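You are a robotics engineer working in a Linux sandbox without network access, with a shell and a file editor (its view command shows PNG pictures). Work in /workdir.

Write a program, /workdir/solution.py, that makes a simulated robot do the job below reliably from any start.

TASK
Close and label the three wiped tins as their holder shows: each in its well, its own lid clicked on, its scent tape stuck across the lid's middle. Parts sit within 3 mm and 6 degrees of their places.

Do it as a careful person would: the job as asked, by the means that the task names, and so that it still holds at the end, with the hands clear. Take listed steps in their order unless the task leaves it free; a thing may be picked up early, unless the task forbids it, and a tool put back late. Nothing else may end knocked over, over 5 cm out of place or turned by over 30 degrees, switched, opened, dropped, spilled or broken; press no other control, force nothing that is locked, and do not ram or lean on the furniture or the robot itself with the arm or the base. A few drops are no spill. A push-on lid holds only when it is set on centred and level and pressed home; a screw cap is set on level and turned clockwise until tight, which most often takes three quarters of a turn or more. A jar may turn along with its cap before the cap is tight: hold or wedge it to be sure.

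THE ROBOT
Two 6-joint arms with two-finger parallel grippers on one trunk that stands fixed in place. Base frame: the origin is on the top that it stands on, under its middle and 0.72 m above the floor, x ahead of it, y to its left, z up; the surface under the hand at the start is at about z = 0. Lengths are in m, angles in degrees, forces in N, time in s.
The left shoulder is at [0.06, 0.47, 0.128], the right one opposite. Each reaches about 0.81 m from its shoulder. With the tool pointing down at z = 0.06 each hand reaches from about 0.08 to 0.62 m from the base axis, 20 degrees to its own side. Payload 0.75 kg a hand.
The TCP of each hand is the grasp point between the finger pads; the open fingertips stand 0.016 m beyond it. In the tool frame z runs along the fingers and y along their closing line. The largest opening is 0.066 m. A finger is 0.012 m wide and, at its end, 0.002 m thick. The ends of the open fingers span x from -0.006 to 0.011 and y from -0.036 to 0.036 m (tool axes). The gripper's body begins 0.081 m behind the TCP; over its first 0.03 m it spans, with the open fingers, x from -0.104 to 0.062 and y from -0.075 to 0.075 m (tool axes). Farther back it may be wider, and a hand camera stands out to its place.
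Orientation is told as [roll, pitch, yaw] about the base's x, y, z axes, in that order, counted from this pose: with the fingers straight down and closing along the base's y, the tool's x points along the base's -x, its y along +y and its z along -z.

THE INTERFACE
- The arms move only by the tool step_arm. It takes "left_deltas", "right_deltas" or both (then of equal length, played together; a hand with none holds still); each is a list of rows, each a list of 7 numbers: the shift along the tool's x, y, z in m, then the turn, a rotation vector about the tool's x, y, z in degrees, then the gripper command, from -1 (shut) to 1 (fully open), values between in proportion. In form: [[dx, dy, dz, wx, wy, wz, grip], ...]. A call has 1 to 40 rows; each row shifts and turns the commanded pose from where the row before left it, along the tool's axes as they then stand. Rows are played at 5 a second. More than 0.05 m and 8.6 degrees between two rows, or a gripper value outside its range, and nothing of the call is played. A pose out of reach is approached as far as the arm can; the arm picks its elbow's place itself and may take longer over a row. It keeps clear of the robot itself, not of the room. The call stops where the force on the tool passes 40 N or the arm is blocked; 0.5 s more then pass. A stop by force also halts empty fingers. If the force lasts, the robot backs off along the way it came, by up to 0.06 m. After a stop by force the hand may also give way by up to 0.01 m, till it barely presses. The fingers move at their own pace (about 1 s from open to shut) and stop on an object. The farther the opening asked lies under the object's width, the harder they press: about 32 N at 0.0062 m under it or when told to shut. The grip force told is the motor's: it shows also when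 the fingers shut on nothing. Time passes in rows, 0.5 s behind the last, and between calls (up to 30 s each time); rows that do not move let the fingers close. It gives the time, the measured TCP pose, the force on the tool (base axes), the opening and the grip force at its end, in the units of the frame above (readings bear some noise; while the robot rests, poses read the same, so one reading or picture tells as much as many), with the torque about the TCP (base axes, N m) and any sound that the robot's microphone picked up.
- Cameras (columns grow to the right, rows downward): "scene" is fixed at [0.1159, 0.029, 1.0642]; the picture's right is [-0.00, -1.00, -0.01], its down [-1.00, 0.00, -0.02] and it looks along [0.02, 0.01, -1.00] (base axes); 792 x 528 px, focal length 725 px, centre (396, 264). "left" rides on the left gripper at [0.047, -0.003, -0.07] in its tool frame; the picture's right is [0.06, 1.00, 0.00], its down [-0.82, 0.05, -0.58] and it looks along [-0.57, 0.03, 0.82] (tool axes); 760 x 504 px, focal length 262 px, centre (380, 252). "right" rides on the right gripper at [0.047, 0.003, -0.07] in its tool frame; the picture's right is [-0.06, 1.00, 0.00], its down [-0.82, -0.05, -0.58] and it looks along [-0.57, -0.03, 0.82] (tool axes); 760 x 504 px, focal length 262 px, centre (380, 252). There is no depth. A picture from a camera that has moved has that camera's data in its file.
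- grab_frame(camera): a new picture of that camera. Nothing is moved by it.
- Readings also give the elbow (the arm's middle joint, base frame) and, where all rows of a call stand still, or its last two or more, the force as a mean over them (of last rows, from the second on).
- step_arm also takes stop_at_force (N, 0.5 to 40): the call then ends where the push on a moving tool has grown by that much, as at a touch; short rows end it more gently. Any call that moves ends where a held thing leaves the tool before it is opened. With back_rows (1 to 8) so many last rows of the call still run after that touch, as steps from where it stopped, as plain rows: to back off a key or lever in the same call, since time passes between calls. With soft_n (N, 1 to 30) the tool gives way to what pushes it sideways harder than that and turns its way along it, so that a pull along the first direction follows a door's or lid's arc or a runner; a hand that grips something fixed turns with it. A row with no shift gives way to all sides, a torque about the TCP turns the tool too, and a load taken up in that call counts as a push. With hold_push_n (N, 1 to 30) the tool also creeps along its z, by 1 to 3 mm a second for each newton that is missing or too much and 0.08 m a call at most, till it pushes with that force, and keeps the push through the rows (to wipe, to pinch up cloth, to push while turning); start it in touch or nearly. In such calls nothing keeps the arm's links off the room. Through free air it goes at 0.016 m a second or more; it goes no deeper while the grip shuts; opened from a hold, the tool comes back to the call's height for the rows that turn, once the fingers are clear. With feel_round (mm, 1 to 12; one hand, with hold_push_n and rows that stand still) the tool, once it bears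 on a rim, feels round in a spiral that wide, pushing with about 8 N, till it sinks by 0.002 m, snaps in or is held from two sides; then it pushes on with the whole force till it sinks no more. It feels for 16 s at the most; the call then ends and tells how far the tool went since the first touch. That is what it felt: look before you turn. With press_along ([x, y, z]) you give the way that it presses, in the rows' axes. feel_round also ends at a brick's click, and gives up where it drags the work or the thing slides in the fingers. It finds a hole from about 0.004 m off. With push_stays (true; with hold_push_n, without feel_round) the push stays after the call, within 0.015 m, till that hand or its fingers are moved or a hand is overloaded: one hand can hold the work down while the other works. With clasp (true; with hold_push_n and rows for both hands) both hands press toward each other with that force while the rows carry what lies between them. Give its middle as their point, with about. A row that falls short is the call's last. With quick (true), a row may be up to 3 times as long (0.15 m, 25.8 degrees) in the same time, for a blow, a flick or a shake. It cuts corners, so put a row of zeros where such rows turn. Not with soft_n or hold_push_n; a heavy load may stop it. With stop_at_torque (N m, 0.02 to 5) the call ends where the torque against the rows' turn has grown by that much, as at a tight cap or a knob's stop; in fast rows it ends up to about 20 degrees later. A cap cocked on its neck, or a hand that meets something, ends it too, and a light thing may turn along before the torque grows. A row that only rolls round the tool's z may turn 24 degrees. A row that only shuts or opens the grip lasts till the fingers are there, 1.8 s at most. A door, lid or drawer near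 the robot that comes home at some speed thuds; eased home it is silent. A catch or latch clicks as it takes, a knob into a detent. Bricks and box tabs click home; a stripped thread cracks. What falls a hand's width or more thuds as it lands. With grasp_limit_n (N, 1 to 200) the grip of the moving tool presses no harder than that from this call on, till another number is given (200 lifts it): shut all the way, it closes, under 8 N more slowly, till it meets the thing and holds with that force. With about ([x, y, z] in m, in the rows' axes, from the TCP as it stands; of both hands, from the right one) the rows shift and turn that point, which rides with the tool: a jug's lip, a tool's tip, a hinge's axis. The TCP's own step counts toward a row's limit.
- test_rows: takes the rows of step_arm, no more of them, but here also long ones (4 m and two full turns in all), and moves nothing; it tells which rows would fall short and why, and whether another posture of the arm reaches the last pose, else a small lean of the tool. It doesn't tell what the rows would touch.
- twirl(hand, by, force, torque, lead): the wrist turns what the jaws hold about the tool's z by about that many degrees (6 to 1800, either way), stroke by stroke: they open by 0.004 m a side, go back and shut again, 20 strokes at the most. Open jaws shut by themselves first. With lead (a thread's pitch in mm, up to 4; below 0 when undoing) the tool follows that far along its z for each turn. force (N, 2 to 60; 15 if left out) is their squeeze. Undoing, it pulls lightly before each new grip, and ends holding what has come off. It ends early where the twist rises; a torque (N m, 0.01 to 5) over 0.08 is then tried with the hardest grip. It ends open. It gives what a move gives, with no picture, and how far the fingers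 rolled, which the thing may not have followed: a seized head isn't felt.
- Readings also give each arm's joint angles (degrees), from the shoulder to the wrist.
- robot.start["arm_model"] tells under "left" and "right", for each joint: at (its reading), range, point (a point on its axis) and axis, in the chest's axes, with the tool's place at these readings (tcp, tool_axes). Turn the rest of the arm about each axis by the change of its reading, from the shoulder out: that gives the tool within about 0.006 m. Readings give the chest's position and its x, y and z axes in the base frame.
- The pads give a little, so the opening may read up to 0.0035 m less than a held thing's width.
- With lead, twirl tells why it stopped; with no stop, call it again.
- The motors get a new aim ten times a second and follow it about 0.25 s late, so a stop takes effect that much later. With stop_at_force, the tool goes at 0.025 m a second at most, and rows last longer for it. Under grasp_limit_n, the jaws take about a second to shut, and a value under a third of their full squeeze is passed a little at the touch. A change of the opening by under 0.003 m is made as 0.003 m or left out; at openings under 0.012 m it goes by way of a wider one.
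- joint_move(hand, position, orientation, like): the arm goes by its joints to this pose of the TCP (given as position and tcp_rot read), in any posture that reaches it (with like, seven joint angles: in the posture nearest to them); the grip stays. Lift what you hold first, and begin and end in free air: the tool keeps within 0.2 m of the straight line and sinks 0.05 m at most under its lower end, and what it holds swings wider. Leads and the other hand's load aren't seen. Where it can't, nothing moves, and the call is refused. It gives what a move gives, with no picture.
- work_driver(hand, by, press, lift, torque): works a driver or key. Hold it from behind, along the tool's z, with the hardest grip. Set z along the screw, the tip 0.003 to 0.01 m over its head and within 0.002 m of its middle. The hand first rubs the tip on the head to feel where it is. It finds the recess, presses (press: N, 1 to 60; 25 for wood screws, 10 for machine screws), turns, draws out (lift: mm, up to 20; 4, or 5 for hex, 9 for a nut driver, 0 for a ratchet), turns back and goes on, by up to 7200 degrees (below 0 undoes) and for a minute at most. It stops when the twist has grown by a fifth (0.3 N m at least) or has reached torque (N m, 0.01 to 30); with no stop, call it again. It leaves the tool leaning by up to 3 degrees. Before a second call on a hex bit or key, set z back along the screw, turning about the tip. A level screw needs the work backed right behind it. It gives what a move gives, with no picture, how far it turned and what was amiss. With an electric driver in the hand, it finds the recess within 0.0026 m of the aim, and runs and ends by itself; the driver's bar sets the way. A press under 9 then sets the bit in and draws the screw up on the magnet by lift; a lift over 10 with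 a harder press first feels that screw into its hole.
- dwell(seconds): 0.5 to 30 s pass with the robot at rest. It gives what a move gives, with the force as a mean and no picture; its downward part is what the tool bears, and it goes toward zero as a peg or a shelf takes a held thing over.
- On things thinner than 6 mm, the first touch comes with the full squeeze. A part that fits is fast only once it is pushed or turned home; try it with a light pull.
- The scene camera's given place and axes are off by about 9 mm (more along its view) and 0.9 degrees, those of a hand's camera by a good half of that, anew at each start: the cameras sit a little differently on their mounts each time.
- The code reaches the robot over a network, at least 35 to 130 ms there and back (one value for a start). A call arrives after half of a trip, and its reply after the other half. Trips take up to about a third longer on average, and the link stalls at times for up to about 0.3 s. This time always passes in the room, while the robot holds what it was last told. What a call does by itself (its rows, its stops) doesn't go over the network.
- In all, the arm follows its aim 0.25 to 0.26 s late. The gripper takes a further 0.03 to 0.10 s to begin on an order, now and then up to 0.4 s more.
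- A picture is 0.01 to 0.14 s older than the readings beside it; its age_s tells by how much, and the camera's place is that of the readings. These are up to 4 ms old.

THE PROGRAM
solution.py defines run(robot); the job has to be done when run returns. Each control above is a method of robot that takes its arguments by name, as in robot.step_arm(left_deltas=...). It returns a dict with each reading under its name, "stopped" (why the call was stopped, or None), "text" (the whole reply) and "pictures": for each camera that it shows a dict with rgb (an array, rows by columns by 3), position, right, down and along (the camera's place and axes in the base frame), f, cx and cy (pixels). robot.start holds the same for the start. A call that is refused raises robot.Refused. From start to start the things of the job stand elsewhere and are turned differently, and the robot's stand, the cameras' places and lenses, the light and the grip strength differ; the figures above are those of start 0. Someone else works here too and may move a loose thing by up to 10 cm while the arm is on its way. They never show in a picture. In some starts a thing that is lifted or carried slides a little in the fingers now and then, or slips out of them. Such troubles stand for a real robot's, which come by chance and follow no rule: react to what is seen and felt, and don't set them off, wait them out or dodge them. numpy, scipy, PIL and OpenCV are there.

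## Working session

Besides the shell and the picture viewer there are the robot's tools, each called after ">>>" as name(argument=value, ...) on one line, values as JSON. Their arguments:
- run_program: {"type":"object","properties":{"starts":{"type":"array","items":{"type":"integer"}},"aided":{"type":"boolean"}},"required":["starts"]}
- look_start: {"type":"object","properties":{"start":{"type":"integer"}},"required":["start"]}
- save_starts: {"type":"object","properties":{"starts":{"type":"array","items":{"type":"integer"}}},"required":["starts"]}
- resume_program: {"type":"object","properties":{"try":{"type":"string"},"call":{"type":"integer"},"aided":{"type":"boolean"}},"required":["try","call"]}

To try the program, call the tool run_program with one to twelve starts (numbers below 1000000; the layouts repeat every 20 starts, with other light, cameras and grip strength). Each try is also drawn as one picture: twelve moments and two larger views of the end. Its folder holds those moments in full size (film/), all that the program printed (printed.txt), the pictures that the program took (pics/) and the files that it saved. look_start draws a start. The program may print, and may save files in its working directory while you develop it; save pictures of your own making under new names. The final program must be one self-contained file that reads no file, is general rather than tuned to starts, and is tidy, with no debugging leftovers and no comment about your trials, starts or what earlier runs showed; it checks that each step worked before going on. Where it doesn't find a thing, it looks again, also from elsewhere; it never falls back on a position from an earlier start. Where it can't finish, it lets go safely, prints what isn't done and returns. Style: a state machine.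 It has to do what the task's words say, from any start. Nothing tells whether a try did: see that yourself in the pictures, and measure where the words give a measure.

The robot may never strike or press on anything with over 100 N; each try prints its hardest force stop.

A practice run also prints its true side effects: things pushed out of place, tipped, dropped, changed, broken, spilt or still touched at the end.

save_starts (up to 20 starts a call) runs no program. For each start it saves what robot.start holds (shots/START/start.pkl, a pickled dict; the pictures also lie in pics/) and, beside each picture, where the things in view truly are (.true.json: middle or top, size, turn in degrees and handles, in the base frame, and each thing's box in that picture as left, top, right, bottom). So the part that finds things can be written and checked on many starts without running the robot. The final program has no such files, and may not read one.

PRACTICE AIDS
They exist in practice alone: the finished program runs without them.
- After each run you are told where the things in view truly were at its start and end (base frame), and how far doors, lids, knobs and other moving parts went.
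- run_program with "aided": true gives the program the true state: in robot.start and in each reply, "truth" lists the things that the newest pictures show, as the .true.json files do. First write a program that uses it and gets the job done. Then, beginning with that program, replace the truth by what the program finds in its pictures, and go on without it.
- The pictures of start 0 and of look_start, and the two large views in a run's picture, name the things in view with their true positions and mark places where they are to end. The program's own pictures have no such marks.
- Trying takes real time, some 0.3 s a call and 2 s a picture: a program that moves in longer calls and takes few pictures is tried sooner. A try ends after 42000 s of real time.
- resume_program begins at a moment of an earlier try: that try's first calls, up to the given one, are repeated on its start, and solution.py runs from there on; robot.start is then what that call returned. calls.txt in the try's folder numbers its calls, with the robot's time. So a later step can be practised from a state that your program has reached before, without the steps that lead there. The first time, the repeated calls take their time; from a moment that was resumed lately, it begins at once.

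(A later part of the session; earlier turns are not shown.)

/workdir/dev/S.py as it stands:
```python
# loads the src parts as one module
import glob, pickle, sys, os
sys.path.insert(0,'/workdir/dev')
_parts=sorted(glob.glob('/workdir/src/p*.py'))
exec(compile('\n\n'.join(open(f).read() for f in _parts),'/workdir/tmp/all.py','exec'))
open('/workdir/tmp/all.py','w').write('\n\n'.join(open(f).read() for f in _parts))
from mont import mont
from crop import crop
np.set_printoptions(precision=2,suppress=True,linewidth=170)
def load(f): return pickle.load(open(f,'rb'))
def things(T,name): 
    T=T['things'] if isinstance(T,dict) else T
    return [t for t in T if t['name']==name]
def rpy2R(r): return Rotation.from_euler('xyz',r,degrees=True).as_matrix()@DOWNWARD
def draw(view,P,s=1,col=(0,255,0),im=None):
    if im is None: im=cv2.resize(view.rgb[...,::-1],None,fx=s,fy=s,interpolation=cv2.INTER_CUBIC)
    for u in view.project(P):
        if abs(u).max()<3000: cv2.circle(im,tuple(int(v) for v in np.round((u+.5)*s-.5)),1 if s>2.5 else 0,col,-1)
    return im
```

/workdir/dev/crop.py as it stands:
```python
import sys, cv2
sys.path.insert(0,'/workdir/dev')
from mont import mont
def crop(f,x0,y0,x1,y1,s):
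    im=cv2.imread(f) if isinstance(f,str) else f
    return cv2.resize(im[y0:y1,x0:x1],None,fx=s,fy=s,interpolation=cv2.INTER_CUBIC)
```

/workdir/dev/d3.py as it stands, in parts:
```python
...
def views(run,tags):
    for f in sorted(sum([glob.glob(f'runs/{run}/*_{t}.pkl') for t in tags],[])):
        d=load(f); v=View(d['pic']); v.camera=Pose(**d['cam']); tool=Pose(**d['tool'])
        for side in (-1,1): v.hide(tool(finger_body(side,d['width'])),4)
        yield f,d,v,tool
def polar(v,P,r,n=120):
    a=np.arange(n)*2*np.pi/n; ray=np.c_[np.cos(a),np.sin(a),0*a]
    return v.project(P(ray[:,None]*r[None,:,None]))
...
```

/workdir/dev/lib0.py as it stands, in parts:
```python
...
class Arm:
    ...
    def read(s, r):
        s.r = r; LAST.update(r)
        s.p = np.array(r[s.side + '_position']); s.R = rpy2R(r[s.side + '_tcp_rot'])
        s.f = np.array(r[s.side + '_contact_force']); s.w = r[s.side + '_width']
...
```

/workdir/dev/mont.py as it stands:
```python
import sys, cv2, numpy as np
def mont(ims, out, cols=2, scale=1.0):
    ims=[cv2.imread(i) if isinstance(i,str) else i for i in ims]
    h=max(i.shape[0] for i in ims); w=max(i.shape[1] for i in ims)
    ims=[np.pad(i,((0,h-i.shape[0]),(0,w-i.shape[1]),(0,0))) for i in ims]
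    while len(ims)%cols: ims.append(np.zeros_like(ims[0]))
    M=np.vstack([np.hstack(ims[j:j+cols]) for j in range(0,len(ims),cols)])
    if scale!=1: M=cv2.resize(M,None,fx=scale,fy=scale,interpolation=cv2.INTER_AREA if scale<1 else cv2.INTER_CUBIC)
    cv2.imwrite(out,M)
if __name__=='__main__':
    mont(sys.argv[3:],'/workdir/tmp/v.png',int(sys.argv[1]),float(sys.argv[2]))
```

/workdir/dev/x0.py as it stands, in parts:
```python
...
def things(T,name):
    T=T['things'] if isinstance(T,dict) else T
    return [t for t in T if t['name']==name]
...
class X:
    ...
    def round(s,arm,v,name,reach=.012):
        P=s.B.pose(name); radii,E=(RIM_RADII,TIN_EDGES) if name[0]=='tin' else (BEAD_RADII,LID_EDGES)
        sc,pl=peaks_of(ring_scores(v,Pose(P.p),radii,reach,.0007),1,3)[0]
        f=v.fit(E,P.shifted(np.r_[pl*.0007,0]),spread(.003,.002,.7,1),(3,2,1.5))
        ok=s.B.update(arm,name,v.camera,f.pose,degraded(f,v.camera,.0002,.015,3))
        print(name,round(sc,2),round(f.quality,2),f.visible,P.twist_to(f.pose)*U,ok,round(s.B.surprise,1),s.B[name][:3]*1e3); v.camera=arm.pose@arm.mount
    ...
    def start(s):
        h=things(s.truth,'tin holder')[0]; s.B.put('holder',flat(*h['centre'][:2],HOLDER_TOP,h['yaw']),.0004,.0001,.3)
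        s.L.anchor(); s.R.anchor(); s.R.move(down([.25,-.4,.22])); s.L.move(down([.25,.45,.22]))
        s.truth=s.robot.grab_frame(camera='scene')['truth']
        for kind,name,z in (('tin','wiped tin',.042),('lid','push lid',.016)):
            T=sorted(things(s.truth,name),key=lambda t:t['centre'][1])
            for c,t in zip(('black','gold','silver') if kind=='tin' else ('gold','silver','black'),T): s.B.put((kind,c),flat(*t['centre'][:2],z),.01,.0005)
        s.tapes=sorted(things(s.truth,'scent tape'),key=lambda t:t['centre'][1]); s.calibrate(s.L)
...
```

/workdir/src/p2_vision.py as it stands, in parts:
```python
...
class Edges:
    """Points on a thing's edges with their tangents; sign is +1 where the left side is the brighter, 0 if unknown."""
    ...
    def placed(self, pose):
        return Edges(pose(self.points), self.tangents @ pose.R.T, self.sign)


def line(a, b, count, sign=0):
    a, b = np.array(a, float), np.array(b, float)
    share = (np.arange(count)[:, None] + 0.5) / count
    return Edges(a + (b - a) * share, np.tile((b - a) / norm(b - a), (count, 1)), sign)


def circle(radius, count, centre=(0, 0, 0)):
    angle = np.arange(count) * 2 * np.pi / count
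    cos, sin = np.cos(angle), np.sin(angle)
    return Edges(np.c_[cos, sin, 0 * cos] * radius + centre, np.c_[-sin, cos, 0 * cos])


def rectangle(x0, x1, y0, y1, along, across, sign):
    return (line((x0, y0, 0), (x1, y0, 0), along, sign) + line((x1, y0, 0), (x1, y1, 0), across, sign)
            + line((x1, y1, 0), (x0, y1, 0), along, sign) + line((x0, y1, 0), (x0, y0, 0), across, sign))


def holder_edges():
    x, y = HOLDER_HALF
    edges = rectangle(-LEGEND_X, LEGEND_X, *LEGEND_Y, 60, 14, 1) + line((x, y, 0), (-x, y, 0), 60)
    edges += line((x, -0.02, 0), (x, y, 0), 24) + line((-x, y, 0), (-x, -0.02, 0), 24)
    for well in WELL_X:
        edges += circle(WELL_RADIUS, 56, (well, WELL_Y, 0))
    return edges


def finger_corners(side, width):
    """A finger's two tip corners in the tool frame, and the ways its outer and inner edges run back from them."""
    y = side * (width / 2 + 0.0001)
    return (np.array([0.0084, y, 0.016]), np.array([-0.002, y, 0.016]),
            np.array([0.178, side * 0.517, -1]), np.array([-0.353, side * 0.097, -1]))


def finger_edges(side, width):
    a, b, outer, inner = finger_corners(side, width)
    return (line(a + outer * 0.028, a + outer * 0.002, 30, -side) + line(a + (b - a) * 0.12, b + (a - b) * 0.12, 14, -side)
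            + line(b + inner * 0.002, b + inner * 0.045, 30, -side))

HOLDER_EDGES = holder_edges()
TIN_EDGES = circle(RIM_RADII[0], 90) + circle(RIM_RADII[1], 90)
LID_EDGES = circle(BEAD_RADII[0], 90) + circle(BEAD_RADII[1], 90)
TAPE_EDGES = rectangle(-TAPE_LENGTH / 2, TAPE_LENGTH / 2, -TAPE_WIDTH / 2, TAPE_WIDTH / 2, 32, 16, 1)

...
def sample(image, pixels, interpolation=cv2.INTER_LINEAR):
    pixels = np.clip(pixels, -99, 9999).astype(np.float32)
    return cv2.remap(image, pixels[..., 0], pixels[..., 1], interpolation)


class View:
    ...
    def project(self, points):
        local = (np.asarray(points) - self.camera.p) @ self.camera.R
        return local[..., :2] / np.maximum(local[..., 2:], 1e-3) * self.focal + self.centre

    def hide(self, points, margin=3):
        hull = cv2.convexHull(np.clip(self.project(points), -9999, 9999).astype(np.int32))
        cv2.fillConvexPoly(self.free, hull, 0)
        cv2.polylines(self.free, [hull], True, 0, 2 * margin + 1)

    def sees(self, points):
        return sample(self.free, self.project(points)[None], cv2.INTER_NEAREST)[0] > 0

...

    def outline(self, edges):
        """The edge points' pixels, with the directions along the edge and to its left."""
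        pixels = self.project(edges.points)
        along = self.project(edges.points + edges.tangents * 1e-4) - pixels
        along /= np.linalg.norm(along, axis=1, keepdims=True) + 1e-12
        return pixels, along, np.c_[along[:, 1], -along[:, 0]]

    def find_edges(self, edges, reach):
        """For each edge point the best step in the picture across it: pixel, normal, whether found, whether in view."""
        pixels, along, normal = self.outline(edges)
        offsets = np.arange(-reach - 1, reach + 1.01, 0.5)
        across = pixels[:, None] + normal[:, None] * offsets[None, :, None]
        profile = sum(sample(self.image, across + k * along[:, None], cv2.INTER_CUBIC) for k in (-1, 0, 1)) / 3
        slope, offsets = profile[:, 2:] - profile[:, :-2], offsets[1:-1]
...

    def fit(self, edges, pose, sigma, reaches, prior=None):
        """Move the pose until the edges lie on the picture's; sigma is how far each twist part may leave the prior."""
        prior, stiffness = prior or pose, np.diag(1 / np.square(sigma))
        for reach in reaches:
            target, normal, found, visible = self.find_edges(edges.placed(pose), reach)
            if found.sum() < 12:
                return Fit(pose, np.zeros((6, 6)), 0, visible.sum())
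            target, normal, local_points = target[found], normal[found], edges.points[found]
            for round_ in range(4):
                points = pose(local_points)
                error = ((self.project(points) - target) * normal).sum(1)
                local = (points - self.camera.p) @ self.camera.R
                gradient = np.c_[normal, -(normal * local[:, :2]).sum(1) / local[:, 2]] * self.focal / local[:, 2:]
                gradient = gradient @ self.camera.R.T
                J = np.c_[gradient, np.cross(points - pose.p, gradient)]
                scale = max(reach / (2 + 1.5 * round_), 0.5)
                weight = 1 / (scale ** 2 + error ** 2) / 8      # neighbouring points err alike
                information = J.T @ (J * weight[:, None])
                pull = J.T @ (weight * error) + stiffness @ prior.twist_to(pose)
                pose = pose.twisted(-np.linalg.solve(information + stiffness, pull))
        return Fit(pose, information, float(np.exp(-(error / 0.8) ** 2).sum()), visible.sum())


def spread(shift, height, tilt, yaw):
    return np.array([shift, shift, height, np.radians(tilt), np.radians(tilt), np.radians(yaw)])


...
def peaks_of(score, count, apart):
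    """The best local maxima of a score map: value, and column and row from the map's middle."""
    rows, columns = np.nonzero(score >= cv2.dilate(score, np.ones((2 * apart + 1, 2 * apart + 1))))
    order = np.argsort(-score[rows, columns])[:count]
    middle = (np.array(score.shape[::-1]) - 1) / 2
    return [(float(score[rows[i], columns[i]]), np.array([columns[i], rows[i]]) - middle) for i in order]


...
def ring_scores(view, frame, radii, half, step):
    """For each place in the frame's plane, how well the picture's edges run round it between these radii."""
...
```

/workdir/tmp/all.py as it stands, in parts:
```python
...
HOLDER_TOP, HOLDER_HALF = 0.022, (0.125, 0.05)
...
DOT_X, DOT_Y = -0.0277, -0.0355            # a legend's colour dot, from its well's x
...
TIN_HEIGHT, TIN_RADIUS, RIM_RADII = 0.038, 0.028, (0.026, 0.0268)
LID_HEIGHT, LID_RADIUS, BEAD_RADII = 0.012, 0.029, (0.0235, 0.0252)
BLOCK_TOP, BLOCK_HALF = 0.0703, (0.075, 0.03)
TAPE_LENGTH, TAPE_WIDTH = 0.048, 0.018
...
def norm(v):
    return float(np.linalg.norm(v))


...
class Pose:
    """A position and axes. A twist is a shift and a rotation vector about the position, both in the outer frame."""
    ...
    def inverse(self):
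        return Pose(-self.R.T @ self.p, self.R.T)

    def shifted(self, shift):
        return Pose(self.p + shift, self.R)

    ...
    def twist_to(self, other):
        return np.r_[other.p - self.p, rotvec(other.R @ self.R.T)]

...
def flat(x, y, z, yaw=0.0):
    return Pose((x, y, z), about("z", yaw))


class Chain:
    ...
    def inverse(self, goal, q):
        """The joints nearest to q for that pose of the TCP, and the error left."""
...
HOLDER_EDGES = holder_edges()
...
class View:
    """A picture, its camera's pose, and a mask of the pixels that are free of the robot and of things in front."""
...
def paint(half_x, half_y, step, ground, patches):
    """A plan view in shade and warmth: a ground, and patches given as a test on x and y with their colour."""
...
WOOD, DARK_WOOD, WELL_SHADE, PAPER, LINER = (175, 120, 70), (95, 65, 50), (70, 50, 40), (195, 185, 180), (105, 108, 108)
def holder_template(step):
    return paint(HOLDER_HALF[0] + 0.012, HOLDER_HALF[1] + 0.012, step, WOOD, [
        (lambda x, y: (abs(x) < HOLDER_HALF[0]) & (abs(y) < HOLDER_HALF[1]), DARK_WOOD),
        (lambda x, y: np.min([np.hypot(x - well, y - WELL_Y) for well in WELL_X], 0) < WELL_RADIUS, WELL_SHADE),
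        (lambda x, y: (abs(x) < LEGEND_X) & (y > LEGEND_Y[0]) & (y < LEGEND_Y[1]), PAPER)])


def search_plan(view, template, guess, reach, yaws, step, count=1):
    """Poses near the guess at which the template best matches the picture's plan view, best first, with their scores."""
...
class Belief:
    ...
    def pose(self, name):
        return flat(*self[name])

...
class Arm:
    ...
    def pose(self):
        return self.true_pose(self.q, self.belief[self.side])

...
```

View /workdir/tmp/v.png

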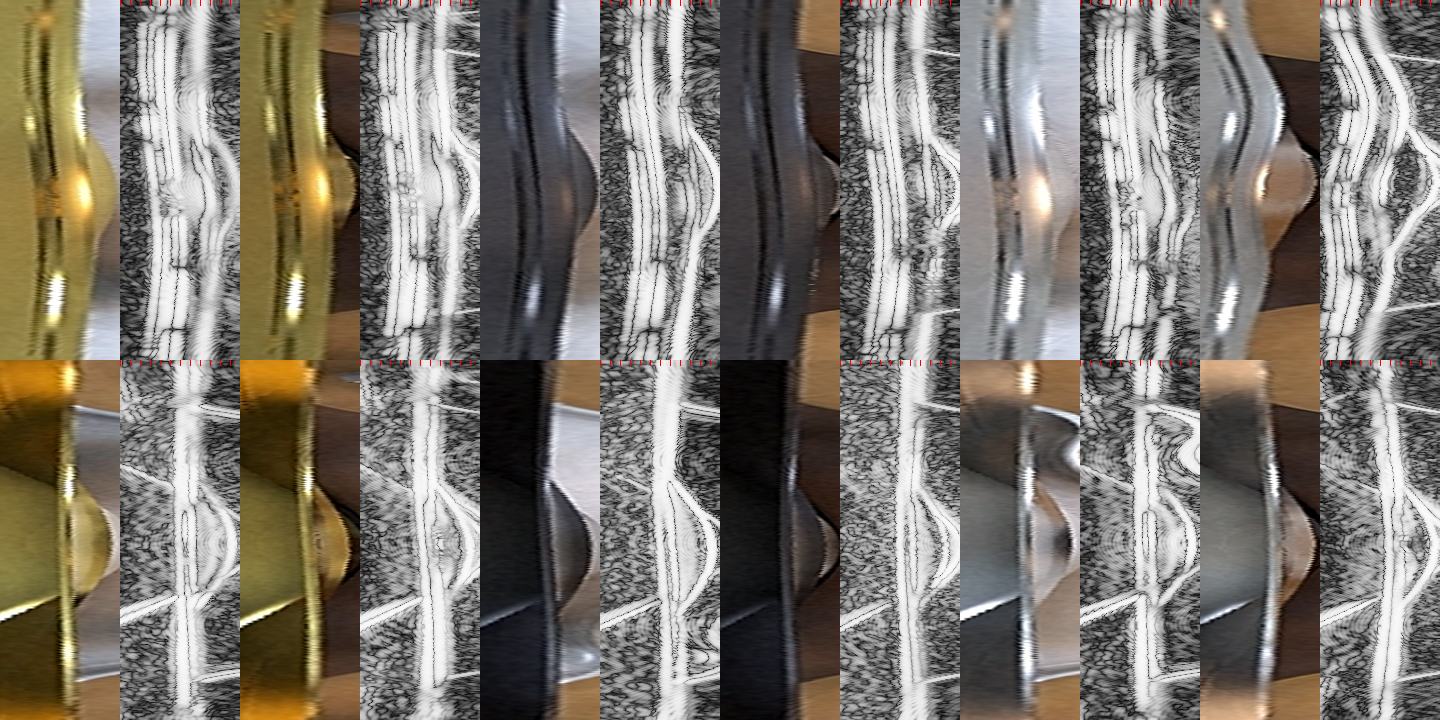

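```bash
cd /workdir && python3 - <<'E'
s=open('src/p2_vision.py').read()
old=s[s.index("    def outline(self, edges):"):s.index("    def fit(self, edges, pose")]
new='''    def outline(self, edges):
        """The edge points' pixels, with the directions along the edge and to its left."""
        pixels = self.project(edges.points)
        along = self.project(edges.points + edges.tangents * 1e-4) - pixels
        along /= np.linalg.norm(along, axis=1, keepdims=True) + 1e-12
        return pixels, along, np.c_[along[:, 1], -along[:, 0]]

    def slopes(self, across, along):
        """The picture's slope on lines of pixels that cross an edge, half a pixel apart."""
        profile = sum(sample(self.image, across + k * along[:, None], cv2.INTER_CUBIC) for k in (-1, 0, 1)) / 3
        return profile[:, 2:] - profile[:, :-2]

'''
s=s.replace(old,new)
s=s.replace("self.find_edges(edges.placed(pose), reach)","edges.find(self, pose, reach)")
s=s.replace('''        return Edges(pose(self.points), self.tangents @ pose.R.T, self.sign)
''','''        return Edges(pose(self.points), self.tangents @ pose.R.T, self.sign)

    def find(self, view, pose, reach):
        """For each point the best step in the picture across it: pixel, normal, whether found, whether in view."""
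        pixels, along, normal = view.outline(self.placed(pose))
        offsets = np.arange(-reach - 1, reach + 1.01, 0.5)
        slope = view.slopes(pixels[:, None] + normal[:, None] * offsets[None, :, None], along)
        strength = np.linalg.norm(slope, axis=2) * (self.sign[:, None] * slope.sum(2) >= 0)
        offset, score = best_peak(strength, offsets[1:-1], reach)
        visible = view.sees(pose(self.points))
        return pixels + normal * offset[:, None], normal, visible & (score > 0.12), visible


class Ring(Edges):
    """A narrow round band that is full of edges and has smooth ground on both sides: a tin's rim, a lid's groove."""

    def __init__(self, inner, outer):
        middle = circle((inner + outer) / 2, 90)
        super().__init__(middle.points, middle.tangents)
        self.radius, self.half = (inner + outer) / 2, (outer - inner) / 2

    def find(self, view, pose, reach):
        _, along, normal = view.outline(self.placed(pose))
        pixel = view.pixel_size(pose.p)
        half = round(2 * self.half / pixel + 2.5)
        kernel = np.r_[np.full(6, -0.6 / 6), np.full(2 * half + 1, 1 / (2 * half + 1)), np.full(4, -0.4 / 4), 0, 0]
        steps = np.arange(-round(2 * reach) - half - 7, round(2 * reach) + half + 8) / 2
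        across = view.project(pose(self.points[:, None] * (1 + steps * pixel / self.radius)[None, :, None]))
        power = np.square(view.slopes(across, along)).sum(2)
        busy = power / (power + max(6 * np.median(power[:, :6]), 0.01))
        response = cv2.filter2D(busy, -1, kernel[None].astype(np.float32))[:, half + 6:-half - 6]
        offset, score = best_peak(response, steps[half + 7:-half - 7], 1.5 * reach)
        visible = view.sees(pose(self.points))
        target = view.project(pose(self.points * (1 + offset * pixel / self.radius)[:, None]))
        return target, normal, visible & (score > 0.15), visible


def best_peak(strength, offsets, reach):
    """For each row the place of its best peak, with a liking for those near the middle, and its height."""
    peaks = (strength[:, 1:-1] >= strength[:, :-2]) & (strength[:, 1:-1] > strength[:, 2:])
    score = peaks * strength[:, 1:-1] * np.exp(-0.5 * (offsets[1:-1] / reach) ** 2)
    best, each = score.argmax(1) + 1, np.arange(len(strength))
    before, top, after = (strength[each, best + k] for k in (-1, 0, 1))
    return offsets[best] + 0.25 * (before - after) / np.minimum(before - 2 * top + after, -1e-6), score.max(1)
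''')
s=s.replace('''TIN_EDGES = circle(RIM_RADII[0], 90) + circle(RIM_RADII[1], 90)
LID_EDGES = circle(BEAD_RADII[0], 90) + circle(BEAD_RADII[1], 90)
''','''TIN_EDGES, LID_EDGES = Ring(*RIM_RADII), Ring(*BEAD_RADII)
''')
s=s.replace('''    def hide(self, points, margin=3):''','''    def pixel_size(self, point):
        return float((point - self.camera.p) @ self.camera.R[:, 2]) / self.focal

    def hide(self, points, margin=3):''')
open('src/p2_vision.py','w').write(s)
E
cat > dev/d4.py <<'E'
from d3 import *
rows=[]
U=np.array([1e3,1e3,1e3,57.3,57.3,57.3])
for kind,tags,radii,E in (('push lid',['lid_above','lid_near','lid_held','lid_on'],BEAD_RADII,LID_EDGES),('wiped tin',['tin_above','tin_near','tin_held','seated'],RIM_RADII,TIN_EDGES)):
    ims=[]
    for f,d,v,tool in views('013_start0',tags):
        t=min(things(d['truth'],kind),key=lambda t:norm(np.array(t['centre'][:2])-tool.p[:2]))
        P0=flat(*t['centre'][:2],t['centre'][2]+(LID_HEIGHT if kind=='push lid' else TIN_HEIGHT)/2)
        sc,pl=peaks_of(ring_scores(v,P0,radii,.006,.0005),1,3)[0]; P=P0.shifted(np.r_[pl*.0005,0])
        ft=v.fit(E,P,spread(.003,.003,5,1),(5,3,2,2)); print(f[-17:],t['tilt'],round(ft.quality,2),ft.visible,P0.twist_to(ft.pose)*U,(tool.inverse()@ft.pose).p*1e3 if 'held' in f else '')
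        r=np.arange(.020,.032,.0001); px=polar(v,ft.pose,r,360)
        ims.append(sample(v.rgb,px,cv2.INTER_CUBIC))
    rows.append(np.hstack(ims))
cv2.imwrite('tmp/v.png',np.vstack(rows)[...,::-1])
E
python3 dev/d4.py
```

```text
015_lid_above.pkl 0 0.7 90 [ 2.14  0.66 -1.89 -0.16  1.92 -0.  ] 
/016_lid_near.pkl 0 0.61 90 [ 1.87  0.47 -1.51  0.41 -2.18  0.  ] 
/017_lid_held.pkl 0 0.64 87 [ 1.83  0.5  -1.98  1.72 -3.07 -0.  ] [2.25 0.01 9.2 ]
t0/019_lid_on.pkl 0 0.62 90 [ 1.85  0.53 -1.89  0.5   2.39  0.  ] 
020_lid_above.pkl 0 0.67 90 [ 2.14 -0.53 -0.45  1.81  0.8  -0.  ] 
/021_lid_near.pkl 0 0.7 90 [ 2.34 -0.74 -0.93  1.55 -1.01 -0.  ] 
/022_lid_held.pkl 0 0.72 87 [ 3.22 -0.25 -2.48  1.53 -1.38  0.  ] [3.24 0.07 9.24]
t0/024_lid_on.pkl 0 0.76 90 [ 1.09  0.06 -1.38  1.73 -0.72  0.  ] 
025_lid_above.pkl 0 0.66 90 [ 2.17 -0.2  -2.41  1.03  1.58  0.  ] 
/026_lid_near.pkl 0 0.62 90 [ 1.97  0.01 -1.99  1.84  0.84 -0.  ] 
/027_lid_held.pkl 1 0.68 88 [ 2.18 -0.35 -2.6   0.48 -2.72  0.  ] [0.42 0.11 8.7 ]
t0/029_lid_on.pkl 9 0.51 90 [ 2.38  0.33  0.98  2.02  0.08 -0.  ] 
000_tin_above.pkl 0 0.81 90 [ 3.3  -2.21  1.7   0.28  0.65 -0.  ] 
/001_tin_near.pkl 0 0.82 90 [ 2.8  -2.57  1.17 -0.17  0.18 -0.  ] 
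/002_tin_held.pkl 0 0.75 62 [ 3.08 -1.77  0.64  0.26 -0.9  -0.  ] [ 3.64 -0.09 -5.94]
t0/004_seated.pkl 0 0.8 90 [ 0.18 -0.33  2.57  0.81  0.94 -0.  ] 
005_tin_above.pkl 0 0.89 90 [ 0.64 -0.67  2.57 -0.24  0.85  0.  ] 
/006_tin_near.pkl 0 0.86 90 [ 0.57 -0.92  1.84  0.1   0.18 -0.  ] 
/007_tin_held.pkl 0 0.83 62 [ 0.87 -1.    0.2  -0.25 -0.95  0.  ] [ 3.94 -0.03 -6.58]
t0/009_seated.pkl 0 0.88 90 [-0.74 -0.14  2.43  0.11  0.4   0.  ] 
010_tin_above.pkl 0 0.81 90 [ 2.07 -1.08  1.36  0.11 -0.24 -0.  ] 
/011_tin_near.pkl 0 0.77 90 [ 1.77 -1.13  1.07  0.56 -0.78 -0.  ] 
/012_tin_held.pkl 0 0.71 63 [ 1.51 -0.48  0.47  0.33 -0.44  0.  ] [ 4.27 -0.03 -4.42]
t0/014_seated.pkl 0 0.81 90 [-0.5  -0.    2.48  0.97 -0.37 -0.  ] 
```

View /workdir/tmp/v.png

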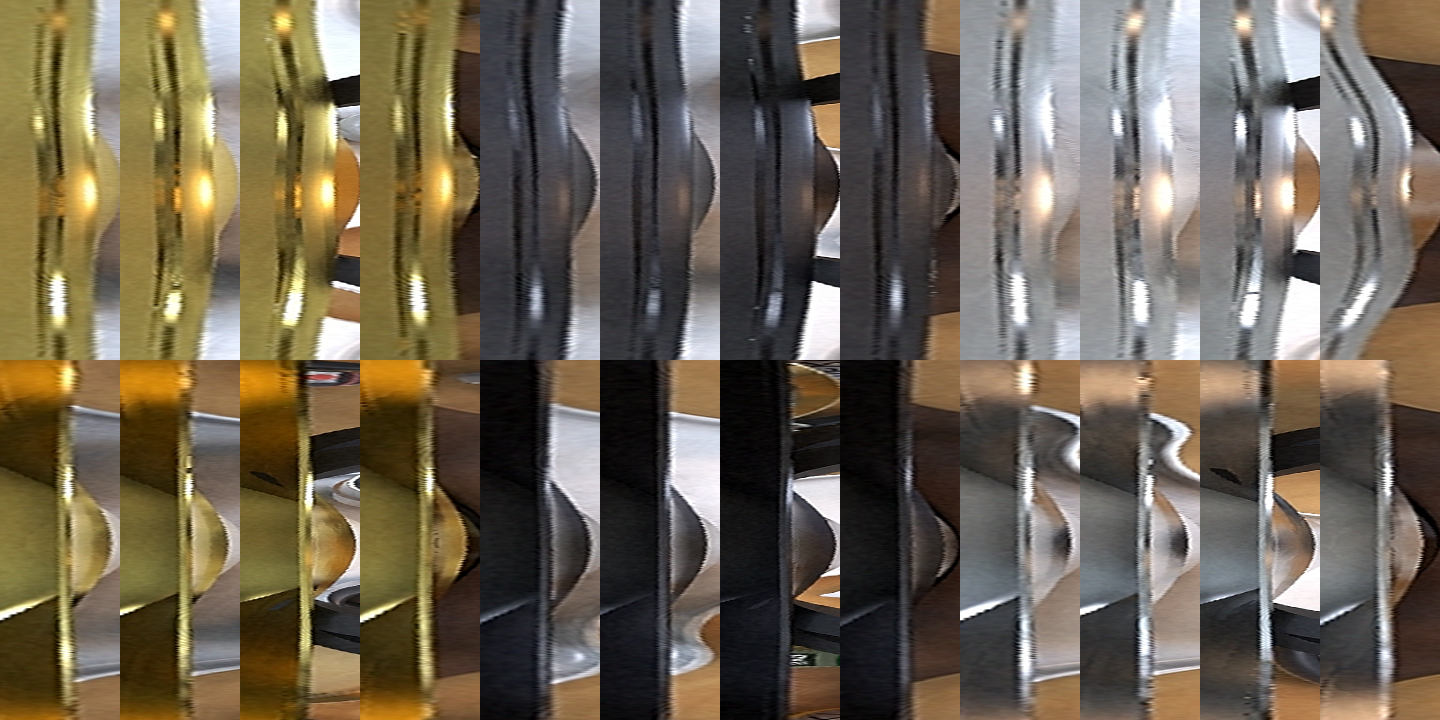

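```bash
cd /workdir && cat dev/c1.py dev/c2.py | cut -c1-240; python3 - <<'E'
import pickle,json,glob,numpy as np
d=pickle.load(open('shots/0/start.pkl','rb')); print(d.keys()); print(d['arm_model']['right']['range'], d['arm_model']['right']['at'])
T=json.load(open(glob.glob('shots/0/pics/*scene*.true.json')[0])); T=T['things'] if isinstance(T,dict) else T
for t in T: print({k:v for k,v in t.items() if k!='box'})
E
```

```text
from S import *
st=load('shots/0/start.pkl'); L=load('runs/007_start0/log.pkl'); U=np.array([1e3,1e3,1e3,57.3,57.3,57.3])
for side,k in (('left',0),('left',1),('right',2)):
    K=Chain(st['arm_model'][side],np.array(st['chest position'])); M=[l for l in L if l['side']==side and l['k']==k]
    for seg in (M[4:8],M[14:22]):
        lag=np.mean([l['qc']-l['q'] for l in seg],0)
        for l in seg:
            a=K.forward(l['qc'])[0]; b=K.forward(l['q']+lag)[0]; print(side,k,a.p*1e3,a.twist_to(b)*U,b.p*1e3)
        print()
from S import *
def tapeR(yaw,t,flip=1): return about('z',yaw)@about('y',-(90-t))@about('z',90*flip)@DOWNWARD
st=load('shots/0/start.pkl'); K=Chain(st['arm_model']['right'],np.array(st['chest position']))
def solve(G,flip):
    q=np.radians([40,20,80,0,80,40-90*flip]); q=K.inverse(Pose([.25,-.2,.15],tapeR(0,90,flip)),q)[0]; P=K.forward(q)[0]; tw=P.twist_to(G)
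    for k in range(1,21): q,m=K.inverse(P.twisted(tw*k/20),q)
    return np.degrees(q).round(0) if m<1e-4 else None
for name,p in (('tape0',(.232,-.13,.07)),('tape17',(.155,-.033,.07)),('farwell0',(.273,.185,.053)),('near0',(.28,.025,.053)),('far',(.277,.255,.053))):
    for t in (30,45,60):
        for az in ((-20,0,20) if name[0]=='t' else (30,60,90)):
            tip=np.array(p)-(0 if name[0]=='t' else .015)*about('z',az)[:,0]
            G=Pose(tip,tapeR(az,t))@Pose(-TIP); print(name,t,az,solve(G,1),'wrist',(G.p-.2*G.R[:,2]).round(2))
for i in range(20):
    import json
    T=json.load(open(glob.glob(f'shots/{i}/pics/*scene.true.json')[0])); h=things(T,'tin holder'); 
    if h: H=flat(*h[0]['centre'][:2],0,h[0]['yaw']); print(i,[round(norm(H([x,WELL_Y,0])[:2]-[.06,-.47]),3) for x in WELL_X],[ (t['centre'][:2],t['yaw']) for t in things(T,'scent tape')][:3])
dict_keys(['stopped', 'text', 't', 'left_position', 'left_tcp_rot', 'left_contact_force', 'left_ft_torque', 'left_width', 'left_gripper_force', 'left_joint angles', 'left_elbow', 'right_position', 'right_tcp_rot', 'right_contact_force', 'right_ft_torque', 'right_width', 'right_gripper_force', 'right_joint angles', 'right_elbow', 'chest position', 'chest axes', 'pictures', 'arm_model'])
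[[-175.0, 175.0], [-104.0, 70.0], [0.0, 0.0], [2.0, 178.0], [-175.0, 175.0], [-105.0, 126.0], [-175.0, 175.0]] [53.72, 26.47, 0.0, 54.91, 0.05, 99.57, 53.66]
{'name': 'tin holder', 'centre': [0.263, 0.105, 0.011], 'size': [0.25, 0.1, 0.022], 'yaw': -88.0, 'tilt': 0, 'foot_top_z': [0.0, 0.022]}
{'name': 'wiped tin', 'centre': [0.339, 0.393, 0.023], 'size': [0.056, 0.056, 0.038], 'yaw': -86.0, 'tilt': 0, 'foot_top_z': [0.004, 0.042]}
{'name': 'scent tape', 'centre': [0.253, -0.18, 0.07], 'size': [0.048, 0.018, 0.0], 'yaw': 5.0, 'tilt': 0, 'foot_top_z': [0.07, 0.071]}
{'name': 'wiped tin', 'centre': [0.344, 0.317, 0.023], 'size': [0.056, 0.056, 0.038], 'yaw': -86.0, 'tilt': 0, 'foot_top_z': [0.004, 0.042]}
{'name': 'scent tape', 'centre': [0.249, -0.084, 0.07], 'size': [0.048, 0.018, 0.0], 'yaw': -2.0, 'tilt': 0, 'foot_top_z': [0.07, 0.071]}
{'name': 'wiped tin', 'centre': [0.334, 0.469, 0.023], 'size': [0.056, 0.056, 0.038], 'yaw': -86.0, 'tilt': 0, 'foot_top_z': [0.004, 0.042]}
{'name': 'scent tape', 'centre': [0.251, -0.132, 0.07], 'size': [0.048, 0.018, 0.0], 'yaw': 3.0, 'tilt': 0, 'foot_top_z': [0.07, 0.071]}
{'name': 'push lid', 'centre': [0.264, 0.312, 0.01], 'size': [0.058, 0.058, 0.012], 'yaw': -86.0, 'tilt': 0, 'foot_top_z': [0.004, 0.016]}
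{'name': 'push lid', 'centre': [0.254, 0.464, 0.01], 'size': [0.058, 0.058, 0.012], 'yaw': -86.0, 'tilt': 0, 'foot_top_z': [0.004, 0.016]}
{'name': 'push lid', 'centre': [0.259, 0.388, 0.01], 'size': [0.058, 0.058, 0.012], 'yaw': -86.0, 'tilt': 0, 'foot_top_z': [0.004, 0.016]}
{'name': 'tape block', 'centre': [0.278, -0.131, 0.035], 'size': [0.15, 0.06, 0.07], 'yaw': -88.0, 'tilt': 0, 'foot_top_z': [0.0, 0.07]}
{'name': 'paper tissue', 'centre': [0.415, -0.087, 0.0], 'corners': [[0.487, -0.101, 0.0], [0.433, -0.017, 0.0], [0.343, -0.074, 0.0], [0.397, -0.158, 0.0]], 'top_z': 0.0, 'own_corners': [[0.343, -0.074, 0.0], [0.397, -0.158, 0.0], [0.487, -0.101, 0.0], [0.433, -0.017, 0.0]], 'lies_open': 1.0}
{'name': 'crumpled tissue', 'centre': [0.355, 0.224, 0.009], 'corners': [[0.382, 0.194, 0.0], [0.372, 0.258, 0.007], [0.328, 0.26, 0.006], [0.336, 0.195, 0.004]], 'top_z': 0.02, 'own_corners': [[0.328, 0.26, 0.006], [0.334, 0.197, 0.0], [0.382, 0.194, 0.0], [0.376, 0.249, 0.001]], 'lies_open': 0.61}
{'name': 'scale light button', 'centre': [0.462, 0.033, 0.024], 'handles': [[0.462, 0.033, 0.025]], 'moves': 'slides', 'axis': [0.15, 0.02, -0.99], 'now': -0.0, 'shut_open': [0.0, 0.001]}
{'name': 'lighter', 'centre': [0.444, 0.268, 0.006], 'size': [0.082, 0.024, 0.011], 'yaw': -60.0, 'tilt': 0, 'foot_top_z': [0.0, 0.011]}
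{'name': 'scale tare button', 'centre': [0.46, 0.05, 0.024], 'handles': [[0.459, 0.05, 0.025]], 'moves': 'slides', 'axis': [0.15, 0.02, -0.99], 'now': -0.0, 'shut_open': [0.0, 0.001]}
```

```bash
cd /workdir && ls runs/014_start0/film; python3 -c "
import cv2,glob
f=sorted(glob.glob('runs/014_start0/film/*'))
im=cv2.imread('runs/014_start0/film.png'); print(im.shape)
"
```

```text
00_0s.png
01_27s.png
02_52s.png
03_76s.png
04_101s.png
05_128s.png
06_150s.png
07_190s.png
08_240s.png
09_298s.png
10_370s.png
11_437s.png
(1000, 1280, 3)
```

View /workdir/runs/014_start0/film.png

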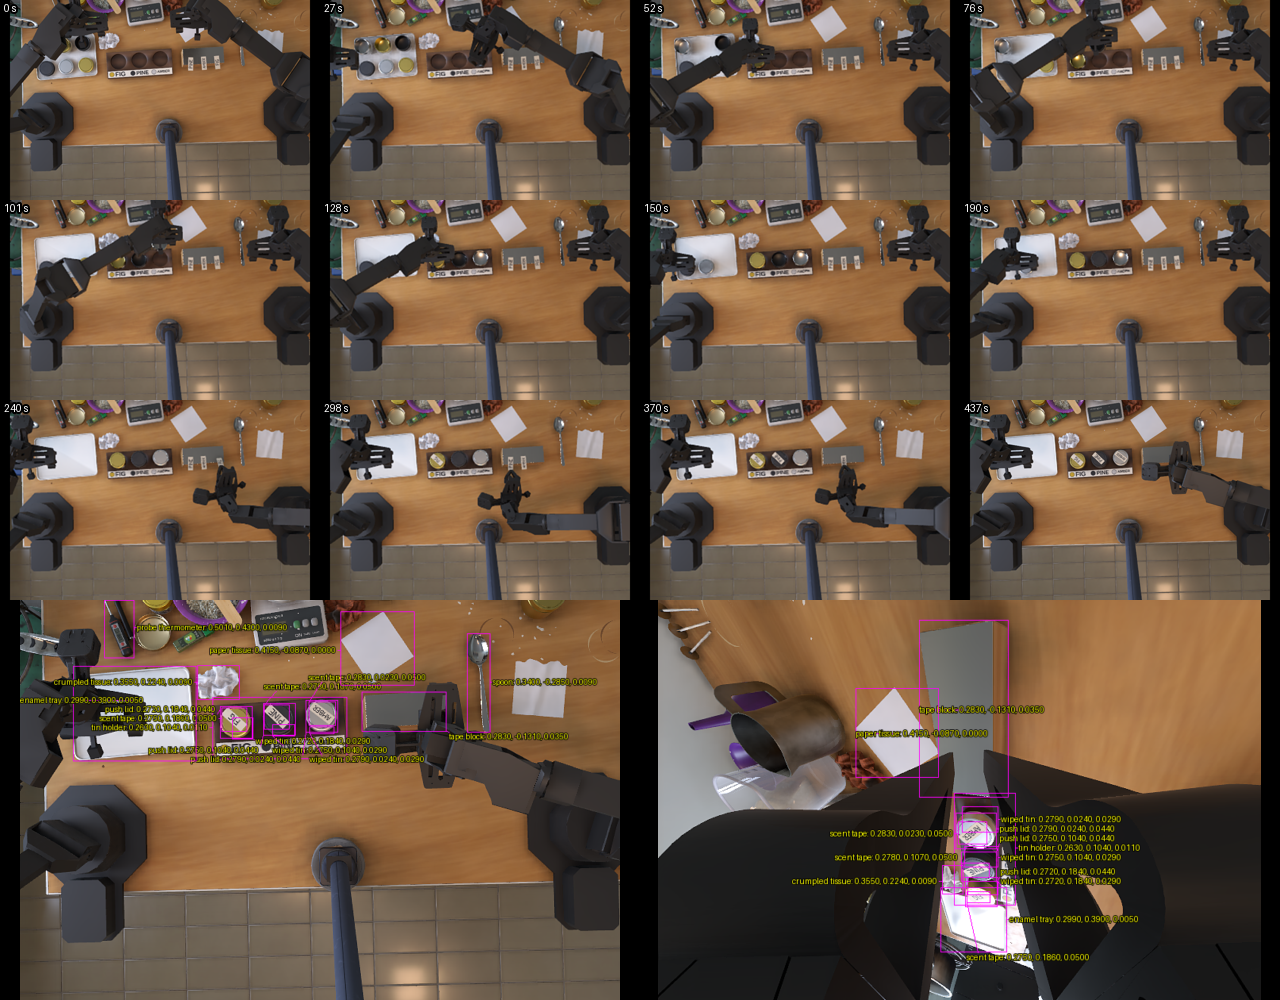

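```bash
cd /workdir && cat > dev/f1.py <<'E'
from S import *
import json,time
def strip_template(step):
    t=holder_template(step); r=round(.023/step); c=round((HOLDER_HALF[1]+.012)/step)+round(DOT_Y/step)
    return t[max(c-r,0):c+r+1]
def tape_template(step):
    def paper(x,y): return (abs(x)<TAPE_LENGTH/2)&(abs(y)<TAPE_WIDTH/2)
    return paint(0.034,0.019,step,WOOD,[(lambda x,y:x>-0.003,LINER),(paper,PAPER),(lambda x,y:(abs(x)<0.015)&(abs(y)<0.005),(150,142,138))])
for i in range(20):
    st=load(f'shots/{i}/start.pkl'); v=View(st['pictures']['scene']); T=json.load(open(glob.glob(f'shots/{i}/pics/*scene.true.json')[0]))
    h=things(T,'tin holder'); t0=time.time()
    c=search_plan(v,holder_template(.004),flat(.27,.05,HOLDER_TOP),.25,range(0,360,6),.004,12)
    c2=search_plan(v,strip_template(.004),flat(.27,.05,HOLDER_TOP),.25,range(0,360,4),.004,12)
    f=v.fit(HOLDER_EDGES,c[0][1],spread(.01,.03,2,4),(4,3,2))
    def other(c): return max([s for s,p in c if norm(p.p-c[0][1].p)>.03 or abs((p.yaw-c[0][1].yaw+180)%360-180)>20]+[0])
    print(i,'full %.2f/%.2f'%(c[0][0],other(c)),(c[0][1].p[:2]-h[0]['centre'][:2])*1e3 if h else None,round((c[0][1].yaw-h[0]['yaw']+180)%360-180) if h else None,'q %.2f'%f.quality,'| strip %.2f/%.2f'%(c2[0][0],other(c2)),((c2[0][1]@Pose([0,-DOT_Y,0])).p[:2]-h[0]['centre'][:2])*1e3 if h else None,'%.1fs'%(time.time()-t0),end=' | ')
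    c=search_plan(v,tape_template(.0015),flat(.25,-.1,BLOCK_TOP),.25,range(-50,51,10),.0015,40); k=[]
    for s,p in c:
        if all(norm(p.p-q.p)>.02 for _,q in k): k.append((s,p))
    tt=things(T,'scent tape'); print(len(tt),[(round(s,2),int(1e3*min([norm(p.p[:2]-t['centre'][:2]) for t in tt]+[.999]))) for s,p in k[:5]])
E
python3 dev/f1.py
```

```text
0 full 0.90/0.58 [ 7.85 13.46] 4 q 0.92 | strip 0.87/0.62 [ 8.12 13.08] 2.5s | 3 [(0.93, 21), (0.91, 19), (0.87, 19), (0.66, 116), (0.64, 230)]
1 full 0.68/0.51 [7.1  6.43] -2 q 0.68 | strip 0.83/0.65 [4.01 9.73] 2.5s | 3 [(0.92, 16), (0.91, 15), (0.87, 15), (0.75, 287), (0.69, 292)]
2 full 0.85/0.62 [ 1. -3.] 0 q 0.92 | strip 0.85/0.58 [ 0.53 -4.83] 2.6s | 3 [(0.91, 6), (0.87, 8), (0.87, 6), (0.7, 77), (0.68, 19)]
3 full 0.91/0.55 [-14. -11.] 2 q 0.92 | strip 0.90/0.67 [-15.43 -12.17] 2.6s | 3 [(0.91, 15), (0.91, 17), (0.88, 17), (0.71, 120), (0.7, 147)]
4 full 0.88/0.55 [-9.32  4.22] 4 q 0.95 | strip 0.84/0.63 [-8.6  -3.25] 2.6s | 3 [(0.91, 7), (0.88, 6), (0.88, 6), (0.69, 172), (0.68, 330)]
5 full 0.89/0.55 [14.79 10.04] 1 q 0.94 | strip 0.86/0.63 [14.71  6.01] 2.6s | 3 [(0.89, 14), (0.88, 14), (0.88, 13), (0.69, 281), (0.65, 309)]
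6 full 0.90/0.51 [-2.  3.] 1 q 0.94 | strip 0.88/0.69 [0.02 3.53] 2.6s | 3 [(0.92, 1), (0.88, 0), (0.86, 0), (0.72, 181), (0.69, 328)]
7 full 0.87/0.58 [  8. -29.] 0 q 0.93 | strip 0.85/0.74 [  6.55 -31.15] 2.6s | 3 [(0.89, 27), (0.88, 21), (0.88, 21), (0.72, 204), (0.68, 245)]
8 full 0.89/0.46 [-9.  1.] -2 q 0.92 | strip 0.89/0.61 [-10.01  -1.54] 2.5s | 3 [(0.9, 10), (0.89, 10), (0.89, 10), (0.67, 321), (0.66, 89)]
9 full 0.88/0.61 [ -7. -17.] -1 q 0.93 | strip 0.85/0.68 [ -4.02 -19.4 ] 2.5s | 3 [(0.91, 23), (0.89, 21), (0.87, 21), (0.69, 335), (0.68, 107)]
10 full 0.84/0.57 [-18.88   5.61] -2 q 0.93 | strip 0.91/0.68 [-15.93   4.66] 2.5s | 3 [(0.92, 14), (0.89, 14), (0.88, 15), (0.71, 191), (0.7, 248)]
11 full 0.87/0.48 [  0.   -12.18] -1 q 0.85 | strip 0.78/0.65 [  0.32 -10.73] 2.5s | 3 [(0.9, 12), (0.89, 11), (0.87, 11), (0.66, 277), (0.65, 105)]
12 full 0.91/0.49 [-8. 15.] 0 q 0.91 | strip 0.87/0.65 [-7.9  13.38] 2.5s | 3 [(0.93, 13), (0.91, 14), (0.87, 13), (0.72, 153), (0.69, 213)]
13 full 0.85/0.50 [ 9. -2.] 3 q 0.90 | strip 0.87/0.62 [ 8.81 -4.03] 2.4s | 3 [(0.9, 7), (0.89, 7), (0.87, 7), (0.68, 313), (0.66, 179)]
14 full 0.90/0.51 [-4.  9.] 0 q 0.93 | strip 0.90/0.66 [-6.83 10.71] 2.5s | 3 [(0.94, 13), (0.92, 12), (0.9, 12), (0.71, 263), (0.68, 318)]
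15 full 0.92/0.51 [-12. -26.] 0 q 0.87 | strip 0.88/0.62 [-10.72 -26.61] 2.4s | 3 [(0.91, 34), (0.9, 21), (0.9, 20), (0.71, 315), (0.69, 4)]
16 full 0.78/0.62 [-1.14 10.94] 1 q 0.66 | strip 0.84/0.55 [-1.63 10.89] 2.3s | 3 [(0.89, 17), (0.86, 16), (0.75, 266), (0.69, 260), (0.67, 350)]
17 full 0.90/0.71 [0. 9.] 2 q 0.90 | strip 0.90/0.63 [-1.25  7.06] 2.4s | 3 [(0.89, 5), (0.89, 5), (0.88, 4), (0.72, 272), (0.71, 330)]
18 full 0.88/0.58 [-7.  3.] 2 q 0.92 | strip 0.90/0.65 [-7.16 -0.5 ] 2.4s | 3 [(0.92, 7), (0.9, 9), (0.89, 7), (0.68, 262), (0.67, 121)]
19 full 0.87/0.48 [-4.77  0.7 ] 3 q 0.91 | strip 0.85/0.72 [-4.77  1.56] 2.4s | 3 [(0.9, 3), (0.89, 3), (0.89, 3), (0.73, 132), (0.71, 18)]
```

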